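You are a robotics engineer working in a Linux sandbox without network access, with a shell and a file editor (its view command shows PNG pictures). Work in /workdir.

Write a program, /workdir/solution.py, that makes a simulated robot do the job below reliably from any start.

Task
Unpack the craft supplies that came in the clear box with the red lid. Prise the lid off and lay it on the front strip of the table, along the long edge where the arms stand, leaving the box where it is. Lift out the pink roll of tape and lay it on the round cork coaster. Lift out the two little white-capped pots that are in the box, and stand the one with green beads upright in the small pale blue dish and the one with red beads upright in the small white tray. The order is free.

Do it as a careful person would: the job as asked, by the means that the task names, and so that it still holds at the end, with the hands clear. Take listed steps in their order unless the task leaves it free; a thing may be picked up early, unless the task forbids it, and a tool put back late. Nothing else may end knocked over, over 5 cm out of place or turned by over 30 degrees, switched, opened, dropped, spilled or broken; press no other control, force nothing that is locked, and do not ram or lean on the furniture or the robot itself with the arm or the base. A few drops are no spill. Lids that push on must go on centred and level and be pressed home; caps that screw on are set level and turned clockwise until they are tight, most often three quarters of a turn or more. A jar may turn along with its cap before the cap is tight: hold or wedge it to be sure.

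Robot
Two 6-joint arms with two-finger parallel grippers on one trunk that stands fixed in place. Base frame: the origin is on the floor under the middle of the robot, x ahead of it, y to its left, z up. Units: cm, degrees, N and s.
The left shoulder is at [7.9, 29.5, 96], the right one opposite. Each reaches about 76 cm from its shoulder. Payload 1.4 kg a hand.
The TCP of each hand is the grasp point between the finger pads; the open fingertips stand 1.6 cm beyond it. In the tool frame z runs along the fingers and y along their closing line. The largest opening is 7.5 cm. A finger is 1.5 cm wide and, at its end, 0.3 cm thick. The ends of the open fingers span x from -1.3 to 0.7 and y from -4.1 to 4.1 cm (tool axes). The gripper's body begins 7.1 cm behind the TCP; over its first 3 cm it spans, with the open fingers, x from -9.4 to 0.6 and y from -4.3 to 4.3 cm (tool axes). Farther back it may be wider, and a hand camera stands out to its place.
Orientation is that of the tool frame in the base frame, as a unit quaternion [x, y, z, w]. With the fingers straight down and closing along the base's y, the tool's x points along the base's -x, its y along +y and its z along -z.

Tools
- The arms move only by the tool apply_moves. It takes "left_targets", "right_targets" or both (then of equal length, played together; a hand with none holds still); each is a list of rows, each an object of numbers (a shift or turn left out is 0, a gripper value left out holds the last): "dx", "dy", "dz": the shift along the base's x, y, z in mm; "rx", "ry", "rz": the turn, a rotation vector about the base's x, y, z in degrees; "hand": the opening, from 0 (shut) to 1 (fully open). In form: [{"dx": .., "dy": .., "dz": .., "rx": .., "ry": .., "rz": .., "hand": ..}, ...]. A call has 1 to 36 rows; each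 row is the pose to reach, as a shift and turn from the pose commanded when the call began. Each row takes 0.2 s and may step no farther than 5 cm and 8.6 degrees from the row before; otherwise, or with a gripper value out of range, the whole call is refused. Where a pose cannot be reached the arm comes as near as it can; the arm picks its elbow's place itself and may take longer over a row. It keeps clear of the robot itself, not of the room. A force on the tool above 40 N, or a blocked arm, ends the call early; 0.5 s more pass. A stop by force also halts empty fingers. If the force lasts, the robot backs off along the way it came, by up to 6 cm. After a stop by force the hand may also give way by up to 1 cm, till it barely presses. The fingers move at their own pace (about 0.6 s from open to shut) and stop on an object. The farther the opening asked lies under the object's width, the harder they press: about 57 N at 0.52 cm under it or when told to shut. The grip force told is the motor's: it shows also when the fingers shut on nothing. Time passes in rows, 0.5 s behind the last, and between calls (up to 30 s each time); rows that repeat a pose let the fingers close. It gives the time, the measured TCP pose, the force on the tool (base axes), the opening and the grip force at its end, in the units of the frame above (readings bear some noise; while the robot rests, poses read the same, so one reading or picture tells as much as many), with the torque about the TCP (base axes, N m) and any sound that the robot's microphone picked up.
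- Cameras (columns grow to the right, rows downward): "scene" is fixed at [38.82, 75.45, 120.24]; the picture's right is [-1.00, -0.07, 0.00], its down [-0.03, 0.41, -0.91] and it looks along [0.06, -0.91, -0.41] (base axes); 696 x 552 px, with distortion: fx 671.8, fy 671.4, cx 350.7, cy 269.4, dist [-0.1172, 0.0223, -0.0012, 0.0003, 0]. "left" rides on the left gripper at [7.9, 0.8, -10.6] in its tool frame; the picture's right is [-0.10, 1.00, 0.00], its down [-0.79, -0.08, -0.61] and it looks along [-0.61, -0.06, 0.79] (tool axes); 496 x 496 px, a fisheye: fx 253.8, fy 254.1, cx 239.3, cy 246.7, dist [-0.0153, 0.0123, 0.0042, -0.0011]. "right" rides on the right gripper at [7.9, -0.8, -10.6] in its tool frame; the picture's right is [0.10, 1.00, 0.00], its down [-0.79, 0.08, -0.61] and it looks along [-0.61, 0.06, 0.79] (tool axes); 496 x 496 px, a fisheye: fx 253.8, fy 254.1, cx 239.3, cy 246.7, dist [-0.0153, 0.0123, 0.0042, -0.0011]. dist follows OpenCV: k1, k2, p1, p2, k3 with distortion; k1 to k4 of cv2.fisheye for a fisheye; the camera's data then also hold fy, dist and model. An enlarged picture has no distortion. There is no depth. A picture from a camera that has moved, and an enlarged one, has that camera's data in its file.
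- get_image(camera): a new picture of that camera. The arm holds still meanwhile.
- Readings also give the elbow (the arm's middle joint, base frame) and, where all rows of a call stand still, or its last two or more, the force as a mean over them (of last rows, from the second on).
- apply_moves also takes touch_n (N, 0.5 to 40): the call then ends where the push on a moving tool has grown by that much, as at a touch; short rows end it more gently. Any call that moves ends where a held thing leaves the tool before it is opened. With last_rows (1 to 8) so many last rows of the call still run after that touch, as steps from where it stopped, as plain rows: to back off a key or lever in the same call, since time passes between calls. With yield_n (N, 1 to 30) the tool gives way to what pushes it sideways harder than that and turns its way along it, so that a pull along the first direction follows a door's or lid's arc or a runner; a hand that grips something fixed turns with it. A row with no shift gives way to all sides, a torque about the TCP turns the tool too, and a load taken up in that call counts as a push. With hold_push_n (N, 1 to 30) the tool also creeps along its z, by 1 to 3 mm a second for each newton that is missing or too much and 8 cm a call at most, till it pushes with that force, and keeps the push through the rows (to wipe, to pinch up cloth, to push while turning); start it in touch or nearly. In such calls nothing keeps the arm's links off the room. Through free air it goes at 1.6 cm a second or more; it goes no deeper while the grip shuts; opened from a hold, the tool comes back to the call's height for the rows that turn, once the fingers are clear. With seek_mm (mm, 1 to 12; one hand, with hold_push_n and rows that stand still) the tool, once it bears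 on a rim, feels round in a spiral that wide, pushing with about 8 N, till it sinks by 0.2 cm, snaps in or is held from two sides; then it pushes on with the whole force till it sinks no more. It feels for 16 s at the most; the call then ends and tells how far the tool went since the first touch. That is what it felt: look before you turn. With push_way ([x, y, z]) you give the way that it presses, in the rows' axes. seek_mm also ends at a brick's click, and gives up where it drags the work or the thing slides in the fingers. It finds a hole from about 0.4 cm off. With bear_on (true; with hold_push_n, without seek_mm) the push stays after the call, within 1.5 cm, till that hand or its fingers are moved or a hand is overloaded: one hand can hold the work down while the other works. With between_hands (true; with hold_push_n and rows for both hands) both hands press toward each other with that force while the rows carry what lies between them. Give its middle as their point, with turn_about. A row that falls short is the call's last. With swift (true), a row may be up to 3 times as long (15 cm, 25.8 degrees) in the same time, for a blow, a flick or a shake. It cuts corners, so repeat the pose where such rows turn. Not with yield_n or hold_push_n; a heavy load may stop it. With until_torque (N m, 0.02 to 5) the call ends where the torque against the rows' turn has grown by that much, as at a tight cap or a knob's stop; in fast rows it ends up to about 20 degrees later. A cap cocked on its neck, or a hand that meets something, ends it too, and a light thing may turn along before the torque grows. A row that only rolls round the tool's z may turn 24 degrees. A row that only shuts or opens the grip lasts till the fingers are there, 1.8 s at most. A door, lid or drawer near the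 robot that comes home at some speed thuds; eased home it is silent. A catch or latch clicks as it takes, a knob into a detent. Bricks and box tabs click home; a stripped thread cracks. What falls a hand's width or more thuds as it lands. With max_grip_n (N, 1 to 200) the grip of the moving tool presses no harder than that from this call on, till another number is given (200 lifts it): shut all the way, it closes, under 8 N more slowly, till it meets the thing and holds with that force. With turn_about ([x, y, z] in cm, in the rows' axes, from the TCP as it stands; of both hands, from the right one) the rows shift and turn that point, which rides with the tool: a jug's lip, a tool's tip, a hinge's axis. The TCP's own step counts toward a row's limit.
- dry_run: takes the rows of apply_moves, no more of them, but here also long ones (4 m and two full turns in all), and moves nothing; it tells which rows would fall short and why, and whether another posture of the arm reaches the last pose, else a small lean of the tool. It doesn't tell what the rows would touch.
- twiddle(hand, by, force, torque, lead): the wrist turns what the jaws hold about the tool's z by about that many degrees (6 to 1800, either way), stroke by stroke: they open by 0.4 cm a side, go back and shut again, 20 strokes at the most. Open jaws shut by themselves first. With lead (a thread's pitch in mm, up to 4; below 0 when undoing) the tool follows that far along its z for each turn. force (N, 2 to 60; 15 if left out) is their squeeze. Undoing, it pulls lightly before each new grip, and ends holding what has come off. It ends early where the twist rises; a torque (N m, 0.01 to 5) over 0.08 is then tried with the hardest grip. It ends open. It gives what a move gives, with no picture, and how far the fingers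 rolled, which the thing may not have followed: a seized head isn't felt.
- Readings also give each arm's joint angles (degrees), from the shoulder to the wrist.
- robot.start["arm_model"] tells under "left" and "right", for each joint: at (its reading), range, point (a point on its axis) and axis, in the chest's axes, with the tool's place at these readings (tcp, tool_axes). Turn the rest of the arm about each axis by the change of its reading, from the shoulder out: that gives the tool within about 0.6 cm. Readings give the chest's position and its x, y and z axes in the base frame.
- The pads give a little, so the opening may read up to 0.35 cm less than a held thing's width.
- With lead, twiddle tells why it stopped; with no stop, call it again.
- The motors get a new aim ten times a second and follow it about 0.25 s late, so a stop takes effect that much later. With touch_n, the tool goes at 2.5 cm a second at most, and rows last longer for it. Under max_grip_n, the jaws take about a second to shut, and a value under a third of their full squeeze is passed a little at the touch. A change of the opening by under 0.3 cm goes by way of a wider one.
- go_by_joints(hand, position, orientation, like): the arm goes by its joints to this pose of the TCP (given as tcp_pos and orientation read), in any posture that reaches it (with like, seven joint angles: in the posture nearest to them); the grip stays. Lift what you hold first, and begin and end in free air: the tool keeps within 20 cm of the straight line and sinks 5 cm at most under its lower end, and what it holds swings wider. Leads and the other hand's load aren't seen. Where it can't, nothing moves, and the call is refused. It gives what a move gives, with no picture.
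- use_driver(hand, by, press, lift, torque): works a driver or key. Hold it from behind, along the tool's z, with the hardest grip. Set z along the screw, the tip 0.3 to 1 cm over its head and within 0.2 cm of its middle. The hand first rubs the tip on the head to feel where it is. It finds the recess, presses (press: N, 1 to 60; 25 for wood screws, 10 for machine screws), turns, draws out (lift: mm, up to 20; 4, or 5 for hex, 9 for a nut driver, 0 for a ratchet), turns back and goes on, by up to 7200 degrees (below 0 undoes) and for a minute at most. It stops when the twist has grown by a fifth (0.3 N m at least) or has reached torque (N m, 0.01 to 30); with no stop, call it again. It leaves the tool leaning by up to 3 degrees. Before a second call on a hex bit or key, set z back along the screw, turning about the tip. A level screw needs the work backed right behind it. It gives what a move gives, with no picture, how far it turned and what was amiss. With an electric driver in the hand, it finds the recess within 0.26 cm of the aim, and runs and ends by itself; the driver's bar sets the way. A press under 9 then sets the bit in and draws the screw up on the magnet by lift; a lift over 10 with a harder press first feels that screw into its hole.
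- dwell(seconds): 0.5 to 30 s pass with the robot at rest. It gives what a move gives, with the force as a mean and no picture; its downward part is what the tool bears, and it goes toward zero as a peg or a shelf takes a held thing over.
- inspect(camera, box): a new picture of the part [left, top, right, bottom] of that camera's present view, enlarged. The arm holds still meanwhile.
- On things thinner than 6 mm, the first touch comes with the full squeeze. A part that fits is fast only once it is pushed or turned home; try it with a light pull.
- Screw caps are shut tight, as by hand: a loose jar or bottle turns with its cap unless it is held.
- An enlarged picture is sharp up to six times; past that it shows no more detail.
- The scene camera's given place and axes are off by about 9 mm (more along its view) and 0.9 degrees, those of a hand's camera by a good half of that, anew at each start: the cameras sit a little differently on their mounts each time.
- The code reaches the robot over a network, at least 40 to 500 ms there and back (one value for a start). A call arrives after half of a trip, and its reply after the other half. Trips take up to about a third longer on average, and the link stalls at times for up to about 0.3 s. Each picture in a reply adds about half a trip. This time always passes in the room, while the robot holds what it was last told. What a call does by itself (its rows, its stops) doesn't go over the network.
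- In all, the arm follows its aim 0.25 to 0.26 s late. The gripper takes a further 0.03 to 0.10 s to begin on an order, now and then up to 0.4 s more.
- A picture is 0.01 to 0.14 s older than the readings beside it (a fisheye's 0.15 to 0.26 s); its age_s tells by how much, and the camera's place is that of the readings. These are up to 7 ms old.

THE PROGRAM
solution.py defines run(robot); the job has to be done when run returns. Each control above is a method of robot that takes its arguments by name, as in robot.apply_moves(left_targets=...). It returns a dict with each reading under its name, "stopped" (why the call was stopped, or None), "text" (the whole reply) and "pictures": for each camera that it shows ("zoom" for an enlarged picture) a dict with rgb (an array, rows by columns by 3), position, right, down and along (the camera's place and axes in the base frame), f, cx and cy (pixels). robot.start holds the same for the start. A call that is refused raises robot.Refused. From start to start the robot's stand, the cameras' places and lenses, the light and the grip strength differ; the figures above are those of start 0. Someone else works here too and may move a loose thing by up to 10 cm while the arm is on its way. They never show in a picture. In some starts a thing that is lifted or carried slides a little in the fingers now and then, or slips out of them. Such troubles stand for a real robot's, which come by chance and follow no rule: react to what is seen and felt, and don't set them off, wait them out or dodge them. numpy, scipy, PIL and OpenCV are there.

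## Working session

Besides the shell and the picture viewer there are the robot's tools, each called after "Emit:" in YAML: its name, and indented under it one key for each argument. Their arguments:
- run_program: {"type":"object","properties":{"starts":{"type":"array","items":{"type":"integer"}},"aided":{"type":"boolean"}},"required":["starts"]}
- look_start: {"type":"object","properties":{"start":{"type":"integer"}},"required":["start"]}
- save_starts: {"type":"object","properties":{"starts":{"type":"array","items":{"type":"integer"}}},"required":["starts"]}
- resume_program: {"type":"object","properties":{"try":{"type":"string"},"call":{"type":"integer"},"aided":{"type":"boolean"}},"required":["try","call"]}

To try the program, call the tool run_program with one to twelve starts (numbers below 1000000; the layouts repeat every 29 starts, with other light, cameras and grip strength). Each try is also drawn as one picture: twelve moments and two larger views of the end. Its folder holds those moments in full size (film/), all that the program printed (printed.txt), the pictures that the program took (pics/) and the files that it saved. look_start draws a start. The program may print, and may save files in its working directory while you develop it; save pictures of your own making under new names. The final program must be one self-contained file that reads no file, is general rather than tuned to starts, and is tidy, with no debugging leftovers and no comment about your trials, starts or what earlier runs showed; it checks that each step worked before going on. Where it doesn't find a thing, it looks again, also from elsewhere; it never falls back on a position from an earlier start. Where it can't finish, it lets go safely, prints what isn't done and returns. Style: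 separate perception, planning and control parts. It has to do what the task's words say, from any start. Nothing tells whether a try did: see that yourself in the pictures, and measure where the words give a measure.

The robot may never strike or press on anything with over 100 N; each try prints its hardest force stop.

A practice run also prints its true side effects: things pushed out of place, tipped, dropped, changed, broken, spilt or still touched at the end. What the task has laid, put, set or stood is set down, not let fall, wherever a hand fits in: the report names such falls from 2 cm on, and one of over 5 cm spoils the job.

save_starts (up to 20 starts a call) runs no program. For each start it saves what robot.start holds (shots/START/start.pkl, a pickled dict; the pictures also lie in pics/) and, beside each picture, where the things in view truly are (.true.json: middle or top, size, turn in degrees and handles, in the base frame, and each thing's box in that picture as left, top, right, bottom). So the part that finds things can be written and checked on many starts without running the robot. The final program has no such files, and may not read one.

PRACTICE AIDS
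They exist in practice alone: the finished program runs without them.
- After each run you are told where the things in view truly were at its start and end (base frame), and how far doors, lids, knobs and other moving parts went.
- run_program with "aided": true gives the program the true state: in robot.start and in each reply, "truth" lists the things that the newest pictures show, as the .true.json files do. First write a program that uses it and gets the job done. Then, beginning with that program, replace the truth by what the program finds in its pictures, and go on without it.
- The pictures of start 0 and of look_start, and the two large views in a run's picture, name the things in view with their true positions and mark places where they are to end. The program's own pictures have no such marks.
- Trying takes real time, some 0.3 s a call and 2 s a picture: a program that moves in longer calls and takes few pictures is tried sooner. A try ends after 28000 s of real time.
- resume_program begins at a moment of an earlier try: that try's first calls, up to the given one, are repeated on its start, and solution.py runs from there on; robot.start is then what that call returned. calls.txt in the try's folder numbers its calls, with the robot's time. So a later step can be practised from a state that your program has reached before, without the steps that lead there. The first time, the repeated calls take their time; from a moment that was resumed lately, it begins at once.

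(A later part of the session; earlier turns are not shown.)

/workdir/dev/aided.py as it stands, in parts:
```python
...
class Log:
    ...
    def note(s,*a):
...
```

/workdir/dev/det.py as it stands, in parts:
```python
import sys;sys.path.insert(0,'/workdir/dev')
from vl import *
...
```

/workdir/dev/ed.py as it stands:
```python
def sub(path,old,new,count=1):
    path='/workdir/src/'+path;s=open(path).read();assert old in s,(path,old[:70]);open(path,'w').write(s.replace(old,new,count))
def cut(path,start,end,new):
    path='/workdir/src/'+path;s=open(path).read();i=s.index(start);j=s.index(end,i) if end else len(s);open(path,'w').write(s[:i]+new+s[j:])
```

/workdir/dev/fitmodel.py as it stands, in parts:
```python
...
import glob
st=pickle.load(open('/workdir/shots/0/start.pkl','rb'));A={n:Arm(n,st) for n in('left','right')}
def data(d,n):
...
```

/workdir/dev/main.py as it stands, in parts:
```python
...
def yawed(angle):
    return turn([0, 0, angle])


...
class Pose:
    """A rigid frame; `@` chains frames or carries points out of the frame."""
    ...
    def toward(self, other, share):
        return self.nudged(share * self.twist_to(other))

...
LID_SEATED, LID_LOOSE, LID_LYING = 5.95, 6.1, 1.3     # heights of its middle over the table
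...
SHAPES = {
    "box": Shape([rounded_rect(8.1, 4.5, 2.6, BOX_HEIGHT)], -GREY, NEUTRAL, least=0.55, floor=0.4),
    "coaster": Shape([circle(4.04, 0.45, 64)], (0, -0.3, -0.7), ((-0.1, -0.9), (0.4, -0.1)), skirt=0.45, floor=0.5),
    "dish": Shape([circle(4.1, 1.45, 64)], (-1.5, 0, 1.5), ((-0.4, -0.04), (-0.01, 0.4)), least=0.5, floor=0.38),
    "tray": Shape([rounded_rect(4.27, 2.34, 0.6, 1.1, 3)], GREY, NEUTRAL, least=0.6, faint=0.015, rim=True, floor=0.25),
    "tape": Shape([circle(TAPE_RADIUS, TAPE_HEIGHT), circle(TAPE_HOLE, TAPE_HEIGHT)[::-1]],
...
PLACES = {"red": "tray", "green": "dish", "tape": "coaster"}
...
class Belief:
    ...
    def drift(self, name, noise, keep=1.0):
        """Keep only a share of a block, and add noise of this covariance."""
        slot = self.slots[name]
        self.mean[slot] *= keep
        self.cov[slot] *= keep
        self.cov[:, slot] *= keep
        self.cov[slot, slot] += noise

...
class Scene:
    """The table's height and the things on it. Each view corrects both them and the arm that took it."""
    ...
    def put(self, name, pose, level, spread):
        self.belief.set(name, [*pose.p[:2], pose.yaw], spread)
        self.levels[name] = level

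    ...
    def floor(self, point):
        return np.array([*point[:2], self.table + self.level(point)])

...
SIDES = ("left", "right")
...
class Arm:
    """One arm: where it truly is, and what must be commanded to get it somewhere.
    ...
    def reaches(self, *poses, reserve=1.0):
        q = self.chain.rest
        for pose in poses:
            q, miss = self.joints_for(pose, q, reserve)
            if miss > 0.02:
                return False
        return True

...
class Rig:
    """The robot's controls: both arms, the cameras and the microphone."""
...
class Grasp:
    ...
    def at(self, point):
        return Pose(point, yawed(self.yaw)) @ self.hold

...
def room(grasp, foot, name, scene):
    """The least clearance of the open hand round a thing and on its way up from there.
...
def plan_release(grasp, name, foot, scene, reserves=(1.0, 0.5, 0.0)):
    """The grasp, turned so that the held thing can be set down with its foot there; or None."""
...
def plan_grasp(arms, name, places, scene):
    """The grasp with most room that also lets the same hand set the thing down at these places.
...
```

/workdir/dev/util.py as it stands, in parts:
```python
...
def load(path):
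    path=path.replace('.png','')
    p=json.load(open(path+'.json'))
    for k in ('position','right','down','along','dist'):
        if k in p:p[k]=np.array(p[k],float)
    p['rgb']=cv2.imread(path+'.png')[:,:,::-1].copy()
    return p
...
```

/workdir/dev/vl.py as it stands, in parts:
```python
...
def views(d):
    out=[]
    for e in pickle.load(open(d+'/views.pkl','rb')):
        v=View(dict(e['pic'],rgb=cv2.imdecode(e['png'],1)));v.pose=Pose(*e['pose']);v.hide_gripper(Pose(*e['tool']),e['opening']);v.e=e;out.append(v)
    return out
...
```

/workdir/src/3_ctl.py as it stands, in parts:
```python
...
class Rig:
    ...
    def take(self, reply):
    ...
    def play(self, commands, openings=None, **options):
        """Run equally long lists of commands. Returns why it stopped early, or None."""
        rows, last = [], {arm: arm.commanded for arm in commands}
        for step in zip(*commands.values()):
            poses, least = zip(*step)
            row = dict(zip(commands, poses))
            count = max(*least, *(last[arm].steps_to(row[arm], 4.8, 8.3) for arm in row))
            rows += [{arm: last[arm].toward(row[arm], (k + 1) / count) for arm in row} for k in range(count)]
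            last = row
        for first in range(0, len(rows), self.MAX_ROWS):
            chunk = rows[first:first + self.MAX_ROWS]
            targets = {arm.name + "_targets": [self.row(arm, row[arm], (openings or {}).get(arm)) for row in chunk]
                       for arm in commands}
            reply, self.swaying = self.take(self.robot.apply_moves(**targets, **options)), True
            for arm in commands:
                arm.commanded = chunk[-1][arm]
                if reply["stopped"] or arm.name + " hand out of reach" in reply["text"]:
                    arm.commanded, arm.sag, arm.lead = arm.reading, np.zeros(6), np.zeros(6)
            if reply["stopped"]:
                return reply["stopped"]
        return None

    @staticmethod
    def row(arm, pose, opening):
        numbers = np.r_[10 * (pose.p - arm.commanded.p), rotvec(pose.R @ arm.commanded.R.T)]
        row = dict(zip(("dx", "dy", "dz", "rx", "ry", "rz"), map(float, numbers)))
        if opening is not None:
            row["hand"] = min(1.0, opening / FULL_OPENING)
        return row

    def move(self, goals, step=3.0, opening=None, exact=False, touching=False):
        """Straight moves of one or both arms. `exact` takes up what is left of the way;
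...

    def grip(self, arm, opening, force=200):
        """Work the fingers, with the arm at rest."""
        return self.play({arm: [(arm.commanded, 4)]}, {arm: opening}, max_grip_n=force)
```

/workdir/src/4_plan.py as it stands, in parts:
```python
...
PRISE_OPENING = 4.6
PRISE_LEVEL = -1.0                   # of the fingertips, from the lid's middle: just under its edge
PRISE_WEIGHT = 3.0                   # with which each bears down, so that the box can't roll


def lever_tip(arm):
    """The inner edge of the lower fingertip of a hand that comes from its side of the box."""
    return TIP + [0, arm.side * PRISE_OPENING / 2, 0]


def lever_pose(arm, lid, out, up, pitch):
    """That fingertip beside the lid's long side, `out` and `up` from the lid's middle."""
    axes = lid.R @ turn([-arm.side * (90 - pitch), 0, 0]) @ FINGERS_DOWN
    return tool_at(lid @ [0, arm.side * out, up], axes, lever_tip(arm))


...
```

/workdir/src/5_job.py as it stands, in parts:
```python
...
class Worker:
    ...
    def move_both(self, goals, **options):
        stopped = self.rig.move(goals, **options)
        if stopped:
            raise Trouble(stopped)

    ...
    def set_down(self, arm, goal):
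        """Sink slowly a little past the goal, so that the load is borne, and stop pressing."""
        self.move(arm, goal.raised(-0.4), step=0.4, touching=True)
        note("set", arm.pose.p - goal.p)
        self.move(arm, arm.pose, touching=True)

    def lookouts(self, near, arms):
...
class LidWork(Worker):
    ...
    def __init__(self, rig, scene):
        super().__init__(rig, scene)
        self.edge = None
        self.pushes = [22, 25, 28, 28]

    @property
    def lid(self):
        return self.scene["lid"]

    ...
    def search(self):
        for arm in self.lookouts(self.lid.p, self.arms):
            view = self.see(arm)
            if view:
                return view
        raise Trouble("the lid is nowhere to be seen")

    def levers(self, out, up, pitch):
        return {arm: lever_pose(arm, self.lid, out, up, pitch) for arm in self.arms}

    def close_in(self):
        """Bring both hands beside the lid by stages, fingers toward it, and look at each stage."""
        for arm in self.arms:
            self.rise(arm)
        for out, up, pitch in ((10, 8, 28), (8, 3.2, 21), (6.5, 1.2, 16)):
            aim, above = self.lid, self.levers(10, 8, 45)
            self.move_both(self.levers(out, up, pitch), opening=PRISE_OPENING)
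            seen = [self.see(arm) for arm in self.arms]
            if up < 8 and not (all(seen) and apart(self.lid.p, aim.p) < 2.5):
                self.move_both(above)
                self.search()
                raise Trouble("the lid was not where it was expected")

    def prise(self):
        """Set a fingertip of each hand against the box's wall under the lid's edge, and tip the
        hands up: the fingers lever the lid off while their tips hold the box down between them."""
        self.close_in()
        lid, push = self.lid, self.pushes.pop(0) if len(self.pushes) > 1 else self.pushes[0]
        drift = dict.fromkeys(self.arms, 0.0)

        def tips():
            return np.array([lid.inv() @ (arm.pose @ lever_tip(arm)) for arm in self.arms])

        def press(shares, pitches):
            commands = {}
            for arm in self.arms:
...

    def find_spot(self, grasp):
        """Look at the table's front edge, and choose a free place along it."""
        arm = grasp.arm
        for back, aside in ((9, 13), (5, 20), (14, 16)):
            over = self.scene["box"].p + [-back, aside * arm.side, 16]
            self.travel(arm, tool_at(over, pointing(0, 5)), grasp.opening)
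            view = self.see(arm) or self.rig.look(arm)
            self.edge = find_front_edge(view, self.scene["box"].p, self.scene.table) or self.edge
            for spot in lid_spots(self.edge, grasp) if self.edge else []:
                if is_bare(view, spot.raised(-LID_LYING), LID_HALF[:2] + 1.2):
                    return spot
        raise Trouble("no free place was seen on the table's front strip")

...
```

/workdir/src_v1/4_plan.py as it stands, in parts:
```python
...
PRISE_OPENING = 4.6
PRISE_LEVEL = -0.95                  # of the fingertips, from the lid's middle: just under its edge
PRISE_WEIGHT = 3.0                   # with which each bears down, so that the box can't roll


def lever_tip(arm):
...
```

Emit:
resume_program:
  try: "036_start107"
  call: 74

```text
start 107: the program ran to its end; ended at 110 s after 0 calls; force stops 0; side effects: kit box is still touched; kit box/cap is still touched; picture: runs/039_start107/film.png
truly, at the start (base frame, cm): food box middle [46.0, 2.0, 77.0], turned 0.0 degrees; roll of washi tape middle [41.5, 2.0, 75.1], turned -90.0 degrees; round cork coaster middle [58.0, -10.0, 74.2], turned -90.0 degrees; pot of green drills middle [46.2, 2.0, 76.6], turned -90.0 degrees; small glazed dish middle [60.2, 2.2, 74.8], turned -90.0 degrees; pot of red drills middle [50.8, 2.0, 76.6], turned -90.0 degrees; white drill tray middle [62.0, 13.5, 74.5], turned -96.0 degrees; lid middle [46.0, 2.0, 79.9], turned 0.0 degrees; multi-placer of the pink drill pen middle [57.3, 6.5, 74.4], turned -87.0 degrees; pink drill pen middle [57.0, 12.5, 74.6], turned -87.0 degrees; blue drill pen middle [58.5, -30.0, 74.6], turned -102.0 degrees; lid of the clear wax pot middle [59.8, 24.0, 75.4], turned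 -90.0 degrees; piece of pink wax middle [59.8, 24.0, 74.8], turned -40.0 degrees; clear wax pot middle [59.8, 24.0, 74.7], turned -90.0 degrees; lid of the clear wax pot middle [61.5, 28.5, 75.4], turned -90.0 degrees; piece of pink wax middle [61.5, 28.5, 74.8], turned -65.0 degrees
truly, at the end (base frame, cm): food box middle [47.5, 2.0, 77.0], turned 2.0 degrees; roll of washi tape middle [43.0, 1.9, 75.1], turned -88.0 degrees; round cork coaster middle [58.0, -10.0, 74.2], turned -90.0 degrees; small glazed dish middle [60.2, 2.2, 74.8], turned -90.0 degrees; pot of red drills middle [52.3, 2.2, 76.6], turned -88.0 degrees; white drill tray middle [62.0, 13.5, 74.5], turned -96.0 degrees; lid middle [47.5, 2.1, 80.1], turned 2.0 degrees; multi-placer of the pink drill pen middle [57.3, 6.5, 74.4], turned -87.0 degrees; pink drill pen middle [57.0, 12.5, 74.6], turned -87.0 degrees; lid of the clear wax pot middle [59.8, 24.0, 75.4], turned -90.0 degrees; piece of pink wax middle [59.8, 24.0, 74.8], turned -40.0 degrees; clear wax pot middle [59.8, 24.0, 74.7], turned -90.0 degrees; lid of the clear wax pot middle [61.5, 28.5, 75.4], turned -90.0 degrees; piece of pink wax middle [61.5, 28.5, 74.8], turned -65.0 degrees; clear wax pot middle [61.5, 28.5, 74.7], turned -90.0 degrees; black pointed tweezers middle [75.7, 7.0, 74.0], turned -90.0 degrees
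time: 110.0
left_tcp_pos: [46.83, 4.15, 81.48]
left_orientation: [-0.005, 0.902, -0.431, 0.026]
left_ft_force: [-2.1, 27.6, 6.6]
left_opening: 4.69
left_grip_force: 4.7
left hand out of reach, approached as far as the arm can: row 3 (row 3: the arm would meet the other arm; short by 0.5 cm and 1.0 degrees)
right_tcp_pos: [47.26, -1.15, 81.77]
right_orientation: [0.011, 0.906, 0.421, -0.03]
right_ft_force: [-11.7, -29.3, 7.0]
right_opening: 4.69
right_grip_force: 6.0
left joints allow a turn about the tool's z of: [0.0, -90.0]
right joints allow a turn about the tool's z of: [80.0, 0.0]
STOPPED None
```

```bash
cd /workdir; grep -rh "out of reach" runs/*/notes.txt runs/*/printed.txt 2>/dev/null | sed 's/.*TXT//' | cut -c1-260 | sed 's/[0-9][0-9.]*/N/g' | sort | uniq -c | sort -rn | head -20; echo; grep -n "out of reach" runs/03[3-6]*/notes.txt | cut -c1-230 | head -30
```

```text
      4  ['left hand out of reach, approached as far as the arm can: row N (row N: joint N at its end (N is at the shoulder); short by N cm and N degrees)']
      4  None ['right hand out of reach, approached as far as the arm can: row N (row N: the arm would meet the other arm; short by N cm and N degrees)']
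      4  None ['left hand out of reach, approached as far as the arm can: row N (row N: the arm would meet the other arm; short by N cm and N degrees)']
      2 left hand out of reach, approached as far as the arm can: row N (row N: the arm would meet the other arm; short by N cm and N degrees)
      1  ['right hand out of reach, approached as far as the arm can: row N (row N: joint N at its end (N is at the shoulder); short by N cm and N degrees)']
      1  None ['right hand out of reach, approached as far as the arm can: row N (row N: joint N at its end (N is at the shoulder); short by N cm and N degrees)']

runs/035_start108/notes.txt:179:444s v53 TXT None ['left hand out of reach, approached as far as the arm can: row 3 (row 3: the arm would meet the other arm; short by 0.3 cm and 1.0 degrees)']
runs/035_start108/notes.txt:180:445s v53 TXT None ['left hand out of reach, approached as far as the arm can: row 1 (row 1: the arm would meet the other arm; short by 3.2 cm and 5.0 degrees)']
runs/036_start107/notes.txt:33:110s v17 TXT None ['left hand out of reach, approached as far as the arm can: row 3 (row 3: the arm would meet the other arm; short by 0.5 cm and 1.0 degrees)']
runs/036_start107/notes.txt:34:111s v17 TXT None ['left hand out of reach, approached as far as the arm can: row 1 (row 1: the arm would meet the other arm; short by 3.6 cm and 5.0 degrees)']
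runs/036_start109/notes.txt:73:309s v47 TXT None ['right hand out of reach, approached as far as the arm can: row 5 (row 5: the arm would meet the other arm; short by 0.4 cm and 1.0 degrees)']
runs/036_start109/notes.txt:76:310s v47 TXT None ['right hand out of reach, approached as far as the arm can: row 1 (row 1: the arm would meet the other arm; short by 3.8 cm and 7.0 degrees)']
```

```bash
cd /workdir; cat > /tmp/e1.py <<'EOF'
import sys;sys.path.insert(0,'/workdir/dev')
from ed import *
cut('3_ctl.py','''        for first in range(0, len(rows), self.MAX_ROWS):''','''    @staticmethod
    def row(''','''        while rows:
            chunk = [{arm: arm.commanded for arm in commands}] + rows[:self.MAX_ROWS]
            targets = {arm.name + "_targets": [self.row(arm, row[arm], (openings or {}).get(arm)) for row in chunk[1:]]
                       for arm in commands}
            reply, self.swaying = self.take(self.robot.apply_moves(**targets, **options)), True
            if reply["stopped"]:
                for arm in commands:
                    arm.commanded, arm.sag, arm.lead = arm.reading, np.zeros(6), np.zeros(6)
                return reply["stopped"]
            cut = re.search(r"\\(row (\\d+): ([^;]*); short by ([\\d.]+) cm", reply["text"])    # such a row is the last
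            done, short = (int(cut[1]), float(cut[3])) if cut else (len(chunk) - 1, 0.0)
            for arm in commands:
                before, after = chunk[done - 1][arm], chunk[done][arm]
                arm.commanded = after.toward(before, min(1.0, short / (np.linalg.norm(after.p - before.p) + 1e-6)))
            if short > 1 or cut and "other arm" in cut[2]:
                return cut[2]
            rows = rows[done:]
        return None

''')
sub('3_ctl.py','''    def grip(self''','''    def relax(self, arms):
        """Stop pressing, and stay."""
        return self.play({arm: [(arm.commands([arm.pose])[0][0], 6)] for arm in arms})

    def grip(self''')
sub('4_plan.py','''PRISE_LEVEL = -1.0                   # of the fingertips, from the lid's middle: just under its edge
PRISE_WEIGHT = 3.0                   # with which each bears down, so that the box can't roll
''','''PRISE_LEVEL = -0.95                  # of the fingertips, from the lid's middle: just under its edge
PRISE_PUSH = 27.0                    # with which each presses on the box's wall, so that it doesn't slip
PRISE_WEIGHT = 3.5                   # with which each bears down, so that the box can't roll
''')
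sub('5_job.py','''        self.edge = None
        self.pushes = [22, 25, 28, 28]
''','''        self.edge = None
''')
sub('5_job.py','(6.5, 1.2, 16)','(6.5, 1.2, 14)')
cut('5_job.py','''        lid, push = self.lid, self.pushes''','''    def find_spot''','''        lid, drift, ramp = self.lid, dict.fromkeys(self.arms, 0.0), np.linspace(0, 1, 7)[1:]

        def tips():
            return np.array([lid.inv() @ (arm.pose @ lever_tip(arm)) for arm in self.arms])

        def press(shares, pitches):
            commands = {}
            for arm in self.arms:
                path = [lever_pose(arm, lid @ Pose([-share * drift[arm], 0, 0]), BOX_WALL, PRISE_LEVEL, pitch)
                        for share, pitch in zip(shares, pitches)]
                forces = [lid.R @ [0, -arm.side * PRISE_PUSH * share, -PRISE_WEIGHT * share ** 2] for share in shares]
                commands[arm] = arm.commands(path, [(force, lever_tip(arm)) for force in forces])
            stopped = self.rig.play(commands)
            note("press", pitches[-1], stopped, tips().ravel(), self.rig.sounds)
            return stopped

        pitch = 10
        try:
            self.move_both(self.levers(5.6, -1.5, pitch), exact=True)
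            self.move_both(self.levers(4.5, -1.5, pitch), step=0.4, touching=True)
            self.move_both(self.levers(4.3, PRISE_LEVEL, pitch), step=0.3, touching=True)
            note("under", tips().ravel())
            stopped = press(ramp, [pitch] * 6)
            set_at = tips()
            while pitch < (40 if self.loose else 48) and not stopped and np.ptp((tips() - set_at)[:, 2]) < 1.3:
                for arm, tip in zip(self.arms, tips()):
                    drift[arm] += 0.7 * tip[0]
                stopped = press([1] * 6, pitch + 7.8 * ramp)
                pitch += 7.8
        finally:
            self.rig.relax(self.arms)
            for _ in range(3):
                if np.abs(tips()[:, 1]).min() < LID_HALF[1] + 0.7:
                    self.rig.move(self.levers(6.7, PRISE_LEVEL, pitch), step=0.3, touching=True)
            self.move_both(self.levers(10, 8, 45))

''')
sub('5_job.py','''        self.move(arm, arm.pose, touching=True)
''','''        self.rig.relax([arm])
''')
EOF
python /tmp/e1.py; sh dev/devsol.sh; cat dev/det.py dev/vl.py; ls -d runs/03[0-2]*
```

```text
import sys;sys.path.insert(0,'/workdir/dev')
from vl import *
import time,json
cv2.setNumThreads(1)
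NAMES['box']='food box'
def one(d):
    out=[]
    for k,v in enumerate(views(d)):
        if k<10: continue
        col=table_colour(v,v.e['box'][0],v.e['table'])
        for n,sh in SHAPES.items():
            t=v.e['truth'].get(NAMES[n])
            if not t or t['tilt']>5: continue
            foot=np.r_[t['centre'][:2],t['foot_top_z'][0]-74+v.e['table']]
            if foot[2]-v.e['table']>1 or v.e['tool'][0][2]-v.e['table']<7: continue
            vis=v.shows(sh.outline(v,Pose(foot,yawed(t['yaw'])))[0]).mean();el=-unit(foot+sh.top*UP-v.eye)[2]
            main.DEBUG.clear();t0=time.time()
            ss=list(sightings_of(v,sh,foot,12,range(0,180,6),col))
            out.append((d,k,n,vis,el,[(x[1].p-foot,x[1].yaw,x[2],x[3],redness(v,x[1]) if sh is POT else 0) for x in main.DEBUG],foot,t['yaw'],time.time()-t0))
    return out
if __name__=='__main__':
    from multiprocessing import Pool
    out=sum(Pool(2).map(one,['runs/019_start0','runs/019_start1']+['runs/020_start%d'%k for k in (3,4,6,8)]),[])
    pickle.dump(out,open('/tmp/det.pkl','wb'))
import sys;sys.path[:0]=['/workdir/dev','/workdir']
from aided import *
from mont import mont
def views(d):
    out=[]
    for e in pickle.load(open(d+'/views.pkl','rb')):
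        v=View(dict(e['pic'],rgb=cv2.imdecode(e['png'],1)));v.pose=Pose(*e['pose']);v.hide_gripper(Pose(*e['tool']),e['opening']);v.e=e;out.append(v)
    return out
def bgr(v,g=.8):return (255*(v.rgb[:,:,::-1]/255)**g).astype(np.uint8).copy()
runs/030_start101
runs/031_start101
runs/032_start101
runs/032_start105
runs/032_start106
runs/032_start107
```

```bash
cd /workdir; cat > dev/plantest.py <<'EOF'
import sys;sys.path[:0]=['/workdir/dev','/workdir']
from aided import *
import glob
main.note=lambda *a:None
class R:pass
LAY=[(46,7),(46,2),(41,-3),(36,-3)]
def one(d):
    out=[]
    log=pickle.load(open(d+'/views.pkl','rb'))
    if 'belief' not in log[-1]:return []
    r=R();r.start=pickle.load(open('/workdir/shots/0/start.pkl','rb'));rig=Rig(r)
    b,lv=pickle.loads(log[-1]['belief'])
    for n in SIDES:
        for k in Arm.BLOCKS: rig.belief.mean[rig.belief.slots[n,k]]=b[n,k]*(k!='play')
    for bx,by in LAY:
        sc=Scene(rig.belief,Pose([bx,by,74+LID_SEATED]))
        for n,(x,y,yaw,l) in dict(tape=(-4.5,0,0,.4),green=(.2,0,0,.4),red=(4.8,0,0,.4),coaster=(12,-12,0,0),dish=(14.2,.2,0,0),tray=(16,11.5,-96,0)).items():
            sc.put(n,Pose([bx+x,by+y,0],yawed(yaw)),l,[1,1,1])
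        s=''
        for n in PLACES:
            t=time.time()
            g=plan_grasp(rig.arms,n,[PLACES[n]],sc)
            if g is None:s+=' %s NONE'%n;continue
            rel=plan_release(g,n,sc.floor(sc[PLACES[n]].p),sc)
            res=max(x for x in(0,.4,1,2) if g.arm.reaches(rel.at(sc.floor(sc[PLACES[n]].p)),reserve=x))
            s+=' | %s %s t%.0f y%.0f>%.0f r%.1f room%.1f,%.1f %.0fs'%(n[0],g.arm.name[0],np.degrees(np.arccos(-g.hold.R[2,2])),g.yaw,rel.yaw,res,room(g,sc[n].p,n,sc),room(rel,sc.floor(sc[PLACES[n]].p),n,sc),time.time()-t)
            sc.put(n,sc[PLACES[n]],SHAPES[PLACES[n]].floor,[1,1,1])
        out.append('%s %s'%(d[5:],(bx,by))+s)
    return out
if __name__=='__main__':
    from multiprocessing import Pool
    for o in Pool(2).map(one,sys.argv[1:]):print('\n'.join(o))
EOF
OMP_NUM_THREADS=1 python dev/plantest.py runs/032_start101 runs/032_start105 runs/032_start106 runs/032_start107 runs/036_start108 runs/036_start109
```

```text
032_start101 (46, 7) | r l t30 y0>-12 r2.0 room0.9,5.8 1s | g l t30 y0>-23 r1.0 room0.9,2.2 2s | t r t25 y90>16 r2.0 room0.8,6.9 2s
032_start101 (46, 2) | r l t30 y0>-16 r2.0 room0.9,5.9 2s | g l t35 y0>-27 r1.0 room0.9,1.8 2s | t r t20 y105>21 r2.0 room1.2,7.2 1s
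032_start101 (41, -3) | r l t25 y0>-23 r2.0 room1.0,6.3 1s | g r t20 y60>19 r1.0 room1.0,3.0 1s | t r t15 y90>18 r2.0 room1.5,6.8 1s
032_start101 (36, -3) | r l t15 y-15>-15 r2.0 room0.8,6.6 1s | g r t15 y45>22 r2.0 room0.8,3.2 1s | t r t15 y90>20 r2.0 room1.5,6.6 1s
032_start105 (46, 7) | r l t25 y0>-12 r2.0 room1.0,6.0 1s | g l t30 y0>-23 r2.0 room0.9,2.2 2s | t r t25 y90>16 r2.0 room0.8,6.9 2s
032_start105 (46, 2) | r l t25 y0>-16 r1.0 room1.0,6.1 1s | g l t35 y0>-27 r2.0 room0.9,1.8 2s | t r t20 y105>21 r2.0 room1.2,7.2 1s
032_start105 (41, -3) | r l t20 y0>-23 r2.0 room1.1,6.5 1s | g r t20 y60>19 r1.0 room1.0,3.0 1s | t r t15 y90>18 r2.0 room1.5,6.8 1s
032_start105 (36, -3) | r l t15 y-15>-15 r2.0 room0.8,6.6 1s | g r t15 y45>22 r2.0 room0.8,3.2 0s | t r t15 y90>20 r2.0 room1.5,6.6 1s
032_start106 (46, 7) | r l t25 y0>-12 r2.0 room1.0,6.0 1s | g l t30 y0>-23 r2.0 room0.9,2.2 2s | t r t25 y90>16 r2.0 room0.8,6.9 2s
032_start106 (46, 2) | r l t25 y0>-16 r1.0 room1.0,6.1 1s | g l t35 y0>-27 r2.0 room0.9,1.8 3s | t r t20 y105>21 r2.0 room1.2,7.2 1s
032_start106 (41, -3) | r l t20 y0>-23 r2.0 room1.1,6.5 1s | g r t20 y60>19 r1.0 room1.0,3.0 1s | t r t15 y90>18 r2.0 room1.5,6.8 1s
032_start106 (36, -3) | r l t15 y-15>-15 r2.0 room0.8,6.6 1s | g r t15 y45>22 r2.0 room0.8,3.2 1s | t r t15 y90>20 r2.0 room1.5,6.6 1s
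032_start107 (46, 7) | r l t25 y0>-12 r2.0 room1.0,6.0 1s | g l t25 y0>-23 r1.0 room1.0,2.5 2s | t r t25 y90>16 r2.0 room0.8,6.9 2s
032_start107 (46, 2) | r l t25 y0>-16 r2.0 room1.0,6.1 1s | g l t30 y0>-27 r1.0 room0.9,2.0 2s | t r t20 y105>21 r1.0 room1.2,7.2 1s
032_start107 (41, -3) | r l t20 y0>-23 r2.0 room1.1,6.5 1s | g r t25 y60>19 r2.0 room0.9,2.7 1s | t r t15 y90>18 r2.0 room1.5,6.8 1s
032_start107 (36, -3) | r l t15 y-15>-15 r2.0 room0.8,6.6 0s | g r t15 y45>22 r2.0 room0.8,3.2 0s | t r t15 y90>20 r2.0 room1.5,6.6 1s
036_start108 (46, 7) | r l t25 y0>-12 r2.0 room1.0,6.0 1s | g l t30 y0>-23 r2.0 room0.9,2.2 2s | t r t25 y90>16 r2.0 room0.8,6.9 2s
036_start108 (46, 2) | r l t25 y0>-16 r2.0 room1.0,6.1 1s | g l t30 y0>-27 r1.0 room0.9,2.0 2s | t r t20 y105>21 r2.0 room1.2,7.2 1s
036_start108 (41, -3) | r l t20 y0>-23 r2.0 room1.1,6.5 1s | g r t20 y60>29 r1.0 room1.0,2.5 1s | t r t15 y90>18 r2.0 room1.5,6.8 1s
036_start108 (36, -3) | r l t15 y-15>-15 r2.0 room0.8,6.6 1s | g r t15 y45>22 r2.0 room0.8,3.2 1s | t r t15 y90>20 r2.0 room1.5,6.6 1s
036_start109 (46, 7) | r l t25 y0>-12 r2.0 room1.0,6.0 1s | g l t30 y0>-23 r2.0 room0.9,2.2 2s | t r t25 y90>16 r2.0 room0.8,6.9 1s
036_start109 (46, 2) | r l t30 y0>-16 r2.0 room0.9,5.9 2s | g l t35 y0>-27 r2.0 room0.9,1.8 3s | t r t20 y105>21 r2.0 room1.2,7.2 1s
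036_start109 (41, -3) | r l t20 y0>-23 r1.0 room1.1,6.5 1s | g r t20 y60>19 r1.0 room1.0,3.0 1s | t r t15 y90>18 r2.0 room1.5,6.8 1s
036_start109 (36, -3) | r l t15 y-15>-15 r2.0 room0.8,6.6 0s | g r t15 y45>22 r2.0 room0.8,3.2 0s | t r t15 y90>20 r2.0 room1.5,6.6 1s
```

Emit:
run_program:
  starts: [101,105,110,111,112,113,114,115]
  aided: true

```text
start 101: the program ran to its end; ended at 131 s after 81 calls; force stops 0; side effects: none; picture: runs/040_start101/film.png
truly, at the start (base frame, cm): food box middle [46.0, 2.0, 77.0], turned 0.0 degrees; roll of washi tape middle [41.5, 2.0, 75.1], turned -90.0 degrees; round cork coaster middle [58.0, -10.0, 74.2], turned -90.0 degrees; pot of green drills middle [46.2, 2.0, 76.6], turned -90.0 degrees; small glazed dish middle [60.2, 2.2, 74.8], turned -90.0 degrees; pot of red drills middle [50.8, 2.0, 76.6], turned -90.0 degrees; white drill tray middle [62.0, 13.5, 74.5], turned -96.0 degrees; lid middle [46.0, 2.0, 79.9], turned 0.0 degrees; pink drill pen middle [57.0, 12.5, 74.6], turned -87.0 degrees; multi-placer of the pink drill pen middle [57.3, 6.5, 74.4], turned -87.0 degrees; lid of the clear wax pot middle [59.8, 24.0, 75.4], turned -90.0 degrees; piece of pink wax middle [59.8, 24.0, 74.8], turned -40.0 degrees; clear wax pot middle [59.8, 24.0, 74.7], turned -90.0 degrees; blue drill pen middle [58.5, -30.0, 74.6], turned -102.0 degrees; lid of the clear wax pot middle [61.5, 28.5, 75.4], turned -90.0 degrees; piece of pink wax middle [61.5, 28.5, 74.8], turned -65.0 degrees
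truly, at the end (base frame, cm): food box middle [44.9, 0.9, 77.0], turned -1.0 degrees; roll of washi tape middle [40.4, 0.9, 75.1], turned -91.0 degrees; round cork coaster middle [58.0, -10.0, 74.2], turned -90.0 degrees; pot of green drills middle [45.2, 0.9, 76.6], turned -91.0 degrees; small glazed dish middle [60.2, 2.2, 74.8], turned -90.0 degrees; pot of red drills middle [49.8, 0.8, 76.6], turned -91.0 degrees; white drill tray middle [62.0, 13.5, 74.5], turned -96.0 degrees; lid middle [44.6, 0.9, 80.5], turned -1.0 degrees; lid of the clear wax pot middle [59.8, 24.0, 75.4], turned -90.0 degrees; blue drill pen middle [58.5, -30.0, 74.6], turned -102.0 degrees; piece of pink wax middle [59.8, 24.0, 74.8], turned -40.0 degrees; clear wax pot middle [59.8, 24.0, 74.7], turned -90.0 degrees; lid of the clear wax pot middle [61.5, 28.5, 75.4], turned -90.0 degrees; piece of pink wax middle [61.5, 28.5, 74.8], turned -65.0 degrees; clear wax pot middle [61.5, 28.5, 74.7], turned -90.0 degrees; pink drill pen middle [57.0, 12.5, 74.6], turned -87.0 degrees
truly, parts that move: upper arm of the tweezers turns from 0 (shut) to 3 (open) degrees: -0 at the start, -0 to -0 on the way, -0 at the end
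A step failed: the lid has not come loose
A step failed: the lid has not come loose
A step failed: the arm fell short of its aim
A step failed: the arm fell short of its aim
A step failed: the arm fell short of its aim
A step failed: the arm fell short of its aim
A step failed: the arm fell short of its aim
A step failed: the arm fell short of its aim
Not done: lid on the front strip, pot of red beads at the tray, pot of green beads at the dish, roll of tape at the coaster

start 105: the program ran to its end; ended at 404 s after 223 calls; force stops 0; side effects: none; picture: runs/040_start105/film.png
truly, at the start (base frame, cm): food box middle [46.0, 7.0, 77.0], turned 0.0 degrees; roll of washi tape middle [41.5, 7.0, 75.1], turned -90.0 degrees; round cork coaster middle [58.0, -5.0, 74.2], turned -90.0 degrees; pot of green drills middle [46.2, 7.0, 76.6], turned -90.0 degrees; small glazed dish middle [60.2, 7.2, 74.8], turned -90.0 degrees; pot of red drills middle [50.8, 7.0, 76.6], turned -90.0 degrees; white drill tray middle [62.0, 18.5, 74.5], turned -96.0 degrees; lid middle [46.0, 7.0, 79.9], turned 0.0 degrees; pink drill pen middle [57.0, 17.5, 74.6], turned -87.0 degrees; lid of the clear wax pot middle [59.8, 29.0, 75.4], turned -90.0 degrees; piece of pink wax middle [59.8, 29.0, 74.8], turned -40.0 degrees; clear wax pot middle [59.8, 29.0, 74.7], turned -90.0 degrees; lid of the clear wax pot middle [61.5, 33.5, 75.4], turned -90.0 degrees; piece of pink wax middle [61.5, 33.5, 74.8], turned -65.0 degrees; clear wax pot middle [61.5, 33.5, 74.7], turned -90.0 degrees; cream drawstring pouch middle [64.8, 42.8, 75.3]
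truly, at the end (base frame, cm): food box middle [45.9, 7.1, 77.0], turned 0.0 degrees; roll of washi tape middle [57.6, -4.7, 75.2], turned -166.0 degrees; round cork coaster middle [58.0, -5.0, 74.2], turned -90.0 degrees; pot of green drills middle [60.5, 7.1, 76.6], turned -112.0 degrees; small glazed dish middle [60.2, 7.2, 74.8], turned -90.0 degrees; pot of red drills middle [62.4, 18.3, 76.5], turned -103.0 degrees; white drill tray middle [62.0, 18.5, 74.5], turned -96.0 degrees; lid middle [36.3, 26.4, 75.3], turned -89.0 degrees; multi-placer of the blue drill pen middle [57.2, -30.9, 74.4], turned -102.0 degrees; lid of the clear wax pot middle [59.8, 29.0, 75.4], turned -90.0 degrees; red flat-backed gem middle [58.7, -34.3, 74.4], turned -90.0 degrees; piece of pink wax middle [59.8, 29.0, 74.8], turned -40.0 degrees; clear wax pot middle [59.8, 29.0, 74.7], turned -90.0 degrees; blue flat-backed gem middle [59.1, -37.0, 74.4], turned -90.0 degrees; blue drill pen middle [58.5, -25.0, 74.6], turned -102.0 degrees; pink drill pen middle [57.0, 17.5, 74.6], turned -87.0 degrees
truly, parts that move: upper arm of the tweezers turns from 0 (shut) to 3 (open) degrees: -0 at the start, -0 to -0 on the way, -0 at the end
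A step failed: the lid has not come loose
A step failed: the lid has not come loose
All is done.

start 110: the program ran to its end; ended at 322 s after 164 calls; force stops 0; side effects: none; picture: runs/040_start110/film.png
truly, at the start (base frame, cm): food box middle [41.0, 2.0, 77.0], turned 0.0 degrees; roll of washi tape middle [36.5, 2.0, 75.1], turned -90.0 degrees; round cork coaster middle [53.0, -10.0, 74.2], turned -90.0 degrees; pot of green drills middle [41.2, 2.0, 76.6], turned -90.0 degrees; small glazed dish middle [55.2, 2.2, 74.8], turned -90.0 degrees; pot of red drills middle [45.8, 2.0, 76.6], turned -90.0 degrees; white drill tray middle [57.0, 13.5, 74.5], turned -96.0 degrees; lid middle [41.0, 2.0, 79.9], turned 0.0 degrees; pink drill pen middle [52.0, 12.5, 74.6], turned -87.0 degrees; lid of the clear wax pot middle [54.8, 24.0, 75.4], turned -90.0 degrees; piece of pink wax middle [54.8, 24.0, 74.8], turned -40.0 degrees; clear wax pot middle [54.8, 24.0, 74.7], turned -90.0 degrees; blue drill pen middle [53.5, -30.0, 74.6], turned -102.0 degrees; lid of the clear wax pot middle [56.5, 28.5, 75.4], turned -90.0 degrees; piece of pink wax middle [56.5, 28.5, 74.8], turned -65.0 degrees; clear wax pot middle [56.5, 28.5, 74.7], turned -90.0 degrees
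truly, at the end (base frame, cm): food box middle [41.4, 1.7, 77.0], turned 1.0 degrees; roll of washi tape middle [53.2, -9.9, 75.2], turned -156.0 degrees; round cork coaster middle [53.3, -9.8, 74.2], turned -90.0 degrees; pot of green drills middle [55.4, 2.1, 76.6], turned -48.0 degrees; small glazed dish middle [55.2, 2.2, 74.8], turned -90.0 degrees; pot of red drills middle [57.5, 13.5, 76.5], turned -106.0 degrees; white drill tray middle [57.1, 13.5, 74.5], turned -96.0 degrees; lid middle [31.7, 21.2, 75.3], turned -89.0 degrees; multi-placer of the blue drill pen middle [52.2, -35.9, 74.4], turned -102.0 degrees; blue drill pen middle [53.5, -30.0, 74.6], turned -102.0 degrees; lid of the clear wax pot middle [54.8, 24.0, 75.4], turned -90.0 degrees; piece of pink wax middle [54.8, 24.0, 74.8], turned -40.0 degrees; clear wax pot middle [54.8, 24.0, 74.7], turned -90.0 degrees; lid of the clear wax pot middle [56.5, 28.5, 75.4], turned -90.0 degrees; piece of pink wax middle [56.5, 28.5, 74.8], turned -65.0 degrees; clear wax pot middle [56.5, 28.5, 74.7], turned -90.0 degrees
truly, parts that move: upper arm of the tweezers turns from 0 (shut) to 3 (open) degrees: -0 at the start, -0 to -0 on the way, -0 at the end
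All is done.

start 111: the program ran to its end; ended at 326 s after 174 calls; force stops 0; side effects: none; picture: runs/040_start111/film.png
truly, at the start (base frame, cm): food box middle [46.0, 7.0, 77.0], turned 0.0 degrees; roll of washi tape middle [41.5, 7.0, 75.1], turned -90.0 degrees; round cork coaster middle [58.0, -5.0, 74.2], turned -90.0 degrees; pot of green drills middle [46.2, 7.0, 76.6], turned -90.0 degrees; small glazed dish middle [60.2, 7.2, 74.8], turned -90.0 degrees; pot of red drills middle [50.8, 7.0, 76.6], turned -90.0 degrees; white drill tray middle [62.0, 18.5, 74.5], turned -96.0 degrees; lid middle [46.0, 7.0, 79.9], turned 0.0 degrees; pink drill pen middle [57.0, 17.5, 74.6], turned -87.0 degrees; lid of the clear wax pot middle [59.8, 29.0, 75.4], turned -90.0 degrees; blue drill pen middle [58.5, -25.0, 74.6], turned -102.0 degrees; piece of pink wax middle [59.8, 29.0, 74.8], turned -40.0 degrees; clear wax pot middle [59.8, 29.0, 74.7], turned -90.0 degrees
truly, at the end (base frame, cm): food box middle [46.0, 7.2, 77.0], turned 0.0 degrees; roll of washi tape middle [57.7, -4.9, 75.2], turned -164.0 degrees; round cork coaster middle [58.1, -4.9, 74.2], turned -90.0 degrees; pot of green drills middle [60.4, 7.1, 76.6], turned -126.0 degrees; small glazed dish middle [60.2, 7.2, 74.8], turned -90.0 degrees; pot of red drills middle [62.4, 18.3, 76.5], turned -115.0 degrees; white drill tray middle [62.0, 18.5, 74.5], turned -96.0 degrees; lid middle [36.6, 26.5, 75.3], turned -90.0 degrees; multi-placer of the blue drill pen middle [57.2, -30.9, 74.4], turned -102.0 degrees; lid of the clear wax pot middle [59.8, 29.0, 75.4], turned -90.0 degrees; blue flat-backed gem middle [59.1, -37.0, 74.4], turned -90.0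 degrees; blue drill pen middle [58.5, -25.0, 74.6], turned -102.0 degrees; piece of pink wax middle [59.8, 29.0, 74.8], turned -40.0 degrees; clear wax pot middle [59.8, 29.0, 74.7], turned -90.0 degrees; pink drill pen middle [57.0, 17.5, 74.6], turned -87.0 degrees; yellow flat-backed gem middle [59.4, -39.7, 74.4], turned -90.0 degrees
truly, parts that move: upper arm of the tweezers turns from 0 (shut) to 3 (open) degrees: -0 at the start, -0 to -0 on the way, -0 at the end
All is done.

start 112: the program ran to its end; ended at 280 s after 167 calls; force stops 0; side effects: none; picture: runs/040_start112/film.png
truly, at the start (base frame, cm): food box middle [36.0, -3.0, 77.0], turned 0.0 degrees; roll of washi tape middle [31.5, -3.0, 75.1], turned -90.0 degrees; round cork coaster middle [48.0, -15.0, 74.2], turned -90.0 degrees; pot of green drills middle [36.2, -3.0, 76.6], turned -90.0 degrees; small glazed dish middle [50.2, -2.8, 74.8], turned -90.0 degrees; pot of red drills middle [40.8, -3.0, 76.6], turned -90.0 degrees; white drill tray middle [52.0, 8.5, 74.5], turned -96.0 degrees; lid middle [36.0, -3.0, 79.9], turned 0.0 degrees; pink drill pen middle [47.0, 7.5, 74.6], turned -87.0 degrees; lid of the clear wax pot middle [49.8, 19.0, 75.4], turned -90.0 degrees; piece of pink wax middle [49.8, 19.0, 74.8], turned -40.0 degrees; clear wax pot middle [49.8, 19.0, 74.7], turned -90.0 degrees; lid of the clear wax pot middle [51.5, 23.5, 75.4], turned -90.0 degrees; piece of pink wax middle [51.5, 23.5, 74.8], turned -65.0 degrees; clear wax pot middle [51.5, 23.5, 74.7], turned -90.0 degrees; blue drill pen middle [48.5, -35.0, 74.6], turned -102.0 degrees
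truly, at the end (base frame, cm): food box middle [36.0, -2.8, 77.0], turned 0.0 degrees; roll of washi tape middle [48.0, -15.0, 75.2], turned -161.0 degrees; round cork coaster middle [48.0, -15.0, 74.2], turned -90.0 degrees; pot of green drills middle [50.4, -3.0, 76.6], turned -102.0 degrees; small glazed dish middle [50.2, -2.8, 74.8], turned -90.0 degrees; pot of red drills middle [52.2, 8.5, 76.5], turned -106.0 degrees; white drill tray middle [52.0, 8.5, 74.5], turned -96.0 degrees; lid middle [26.1, -21.7, 75.3], turned 87.0 degrees; blue drill pen middle [48.5, -35.0, 74.6], turned -102.0 degrees; multi-placer of the blue drill pen middle [47.2, -40.9, 74.4], turned -102.0 degrees; lid of the clear wax pot middle [51.5, 23.5, 75.4], turned -90.0 degrees; lid of the clear wax pot middle [49.8, 19.0, 75.4], turned -90.0 degrees; piece of pink wax middle [51.5, 23.5, 74.8], turned -65.0 degrees; clear wax pot middle [51.5, 23.5, 74.7], turned -90.0 degrees; blue flat-backed gem middle [49.1, -47.0, 74.4], turned -90.0 degrees; piece of pink wax middle [49.8, 19.0, 74.8], turned -40.0 degrees
truly, parts that move: upper arm of the tweezers turns from 0 (shut) to 3 (open) degrees: -0 at the start, -0 to -0 on the way, -0 at the end
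All is done.

start 113: the program ran to its end; ended at 334 s after 197 calls; force stops 0; side effects: none; picture: runs/040_start113/film.png
truly, at the start (base frame, cm): food box middle [46.0, 2.0, 77.0], turned 0.0 degrees; roll of washi tape middle [41.5, 2.0, 75.1], turned -90.0 degrees; round cork coaster middle [58.0, -10.0, 74.2], turned -90.0 degrees; pot of green drills middle [46.2, 2.0, 76.6], turned -90.0 degrees; small glazed dish middle [60.2, 2.2, 74.8], turned -90.0 degrees; pot of red drills middle [50.8, 2.0, 76.6], turned -90.0 degrees; white drill tray middle [62.0, 13.5, 74.5], turned -96.0 degrees; lid middle [46.0, 2.0, 79.9], turned 0.0 degrees; pink drill pen middle [57.0, 12.5, 74.6], turned -87.0 degrees; lid of the clear wax pot middle [59.8, 24.0, 75.4], turned -90.0 degrees; piece of pink wax middle [59.8, 24.0, 74.8], turned -40.0 degrees; clear wax pot middle [59.8, 24.0, 74.7], turned -90.0 degrees; lid of the clear wax pot middle [61.5, 28.5, 75.4], turned -90.0 degrees; piece of pink wax middle [61.5, 28.5, 74.8], turned -65.0 degrees; clear wax pot middle [61.5, 28.5, 74.7], turned -90.0 degrees; blue drill pen middle [58.5, -30.0, 74.6], turned -102.0 degrees
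truly, at the end (base frame, cm): food box middle [47.5, 2.0, 77.0], turned 0.0 degrees; roll of washi tape middle [57.8, -9.7, 75.2], turned -156.0 degrees; round cork coaster middle [58.0, -9.7, 74.2], turned -90.0 degrees; pot of green drills middle [60.7, 2.1, 76.6], turned -122.0 degrees; small glazed dish middle [60.2, 2.2, 74.8], turned -90.0 degrees; pot of red drills middle [62.4, 13.3, 76.5], turned -109.0 degrees; white drill tray middle [62.0, 13.5, 74.5], turned -96.0 degrees; lid middle [36.7, 21.4, 75.3], turned -90.0 degrees; multi-placer of the blue drill pen middle [57.2, -35.9, 74.4], turned -102.0 degrees; blue drill pen middle [58.5, -30.0, 74.6], turned -102.0 degrees; lid of the clear wax pot middle [59.8, 24.0, 75.4], turned -90.0 degrees; piece of pink wax middle [59.8, 24.0, 74.8], turned -40.0 degrees; clear wax pot middle [59.8, 24.0, 74.7], turned -90.0 degrees; lid of the clear wax pot middle [61.5, 28.5, 75.4], turned -90.0 degrees; piece of pink wax middle [61.5, 28.5, 74.8], turned -65.0 degrees; clear wax pot middle [61.5, 28.5, 74.7], turned -90.0 degrees
truly, parts that move: upper arm of the tweezers turns from 0 (shut) to 3 (open) degrees: -0 at the start, -0 to -0 on the way, -0 at the end
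A step failed: the lid has not come loose
All is done.

start 114: the program ran to its end; ended at 288 s after 170 calls; force stops 0; side effects: none; picture: runs/040_start114/film.png
truly, at the start (base frame, cm): food box middle [41.0, -3.0, 77.0], turned 0.0 degrees; roll of washi tape middle [36.5, -3.0, 75.1], turned -90.0 degrees; round cork coaster middle [53.0, -15.0, 74.2], turned -90.0 degrees; pot of green drills middle [41.2, -3.0, 76.6], turned -90.0 degrees; small glazed dish middle [55.2, -2.8, 74.8], turned -90.0 degrees; pot of red drills middle [45.8, -3.0, 76.6], turned -90.0 degrees; white drill tray middle [57.0, 8.5, 74.5], turned -96.0 degrees; lid middle [41.0, -3.0, 79.9], turned 0.0 degrees; pink drill pen middle [52.0, 7.5, 74.6], turned -87.0 degrees; lid of the clear wax pot middle [54.8, 19.0, 75.4], turned -90.0 degrees; piece of pink wax middle [54.8, 19.0, 74.8], turned -40.0 degrees; clear wax pot middle [54.8, 19.0, 74.7], turned -90.0 degrees; blue drill pen middle [53.5, -35.0, 74.6], turned -102.0 degrees; lid of the clear wax pot middle [56.5, 23.5, 75.4], turned -90.0 degrees; piece of pink wax middle [56.5, 23.5, 74.8], turned -65.0 degrees; clear wax pot middle [56.5, 23.5, 74.7], turned -90.0 degrees
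truly, at the end (base frame, cm): food box middle [41.5, -3.0, 77.0], turned -1.0 degrees; roll of washi tape middle [53.0, -15.0, 75.2], turned -161.0 degrees; round cork coaster middle [53.0, -15.0, 74.2], turned -90.0 degrees; pot of green drills middle [55.8, -2.9, 76.6], turned -113.0 degrees; small glazed dish middle [55.2, -2.8, 74.8], turned -90.0 degrees; pot of red drills middle [57.4, 8.3, 76.5], turned -112.0 degrees; white drill tray middle [57.0, 8.5, 74.5], turned -96.0 degrees; lid middle [32.0, -22.8, 75.3], turned 90.0 degrees; blue drill pen middle [53.5, -35.0, 74.6], turned -102.0 degrees; lid of the clear wax pot middle [56.5, 23.5, 75.4], turned -90.0 degrees; lid of the clear wax pot middle [54.8, 19.0, 75.4], turned -90.0 degrees; piece of pink wax middle [56.5, 23.5, 74.8], turned -65.0 degrees; piece of pink wax middle [54.8, 19.0, 74.8], turned -40.0 degrees; clear wax pot middle [56.5, 23.5, 74.7], turned -90.0 degrees; clear wax pot middle [54.8, 19.0, 74.7], turned -90.0 degrees; green drill tray middle [55.0, -47.0, 74.5], turned -82.0 degrees
truly, parts that move: upper arm of the tweezers turns from 0 (shut) to 3 (open) degrees: -0 at the start, -0 to -0 on the way, -0 at the end
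All is done.

start 115: the program ran to its end; ended at 325 s after 172 calls; force stops 0; side effects: none; picture: runs/040_start115/film.png
truly, at the start (base frame, cm): food box middle [36.0, 2.0, 77.0], turned 0.0 degrees; roll of washi tape middle [31.5, 2.0, 75.1], turned -90.0 degrees; round cork coaster middle [48.0, -10.0, 74.2], turned -90.0 degrees; pot of green drills middle [36.2, 2.0, 76.6], turned -90.0 degrees; small glazed dish middle [50.2, 2.2, 74.8], turned -90.0 degrees; pot of red drills middle [40.8, 2.0, 76.6], turned -90.0 degrees; white drill tray middle [52.0, 13.5, 74.5], turned -96.0 degrees; lid middle [36.0, 2.0, 79.9], turned 0.0 degrees; pink drill pen middle [47.0, 12.5, 74.6], turned -87.0 degrees; multi-placer of the pink drill pen middle [47.3, 6.5, 74.4], turned -87.0 degrees; lid of the clear wax pot middle [49.8, 24.0, 75.4], turned -90.0 degrees; piece of pink wax middle [49.8, 24.0, 74.8], turned -40.0 degrees; clear wax pot middle [49.8, 24.0, 74.7], turned -90.0 degrees; blue drill pen middle [48.5, -30.0, 74.6], turned -102.0 degrees; lid of the clear wax pot middle [51.5, 28.5, 75.4], turned -90.0 degrees; piece of pink wax middle [51.5, 28.5, 74.8], turned -65.0 degrees
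truly, at the end (base frame, cm): food box middle [36.2, 1.5, 77.0], turned 0.0 degrees; roll of washi tape middle [48.1, -10.0, 75.2], turned -163.0 degrees; round cork coaster middle [48.2, -9.8, 74.2], turned -89.0 degrees; pot of green drills middle [50.3, 2.2, 76.6], turned -66.0 degrees; small glazed dish middle [50.2, 2.2, 74.8], turned -90.0 degrees; pot of red drills middle [52.1, 13.4, 76.5], turned -92.0 degrees; white drill tray middle [52.0, 13.5, 74.5], turned -96.0 degrees; lid middle [27.1, 21.3, 75.3], turned -90.0 degrees; multi-placer of the blue drill pen middle [47.2, -35.9, 74.4], turned -102.0 degrees; blue drill pen middle [48.5, -30.0, 74.6], turned -102.0 degrees; lid of the clear wax pot middle [49.8, 24.0, 75.4], turned -90.0 degrees; lid of the clear wax pot middle [51.5, 28.5, 75.4], turned -90.0 degrees; piece of pink wax middle [49.8, 24.0, 74.8], turned -40.0 degrees; clear wax pot middle [49.8, 24.0, 74.7], turned -90.0 degrees; piece of pink wax middle [51.5, 28.5, 74.8], turned -65.0 degrees; clear wax pot middle [51.5, 28.5, 74.7], turned -90.0 degrees
truly, parts that move: upper arm of the tweezers turns from 0 (shut) to 3 (open) degrees: -0 at the start, -0 to -0 on the way, -0 at the end
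All is done.
```

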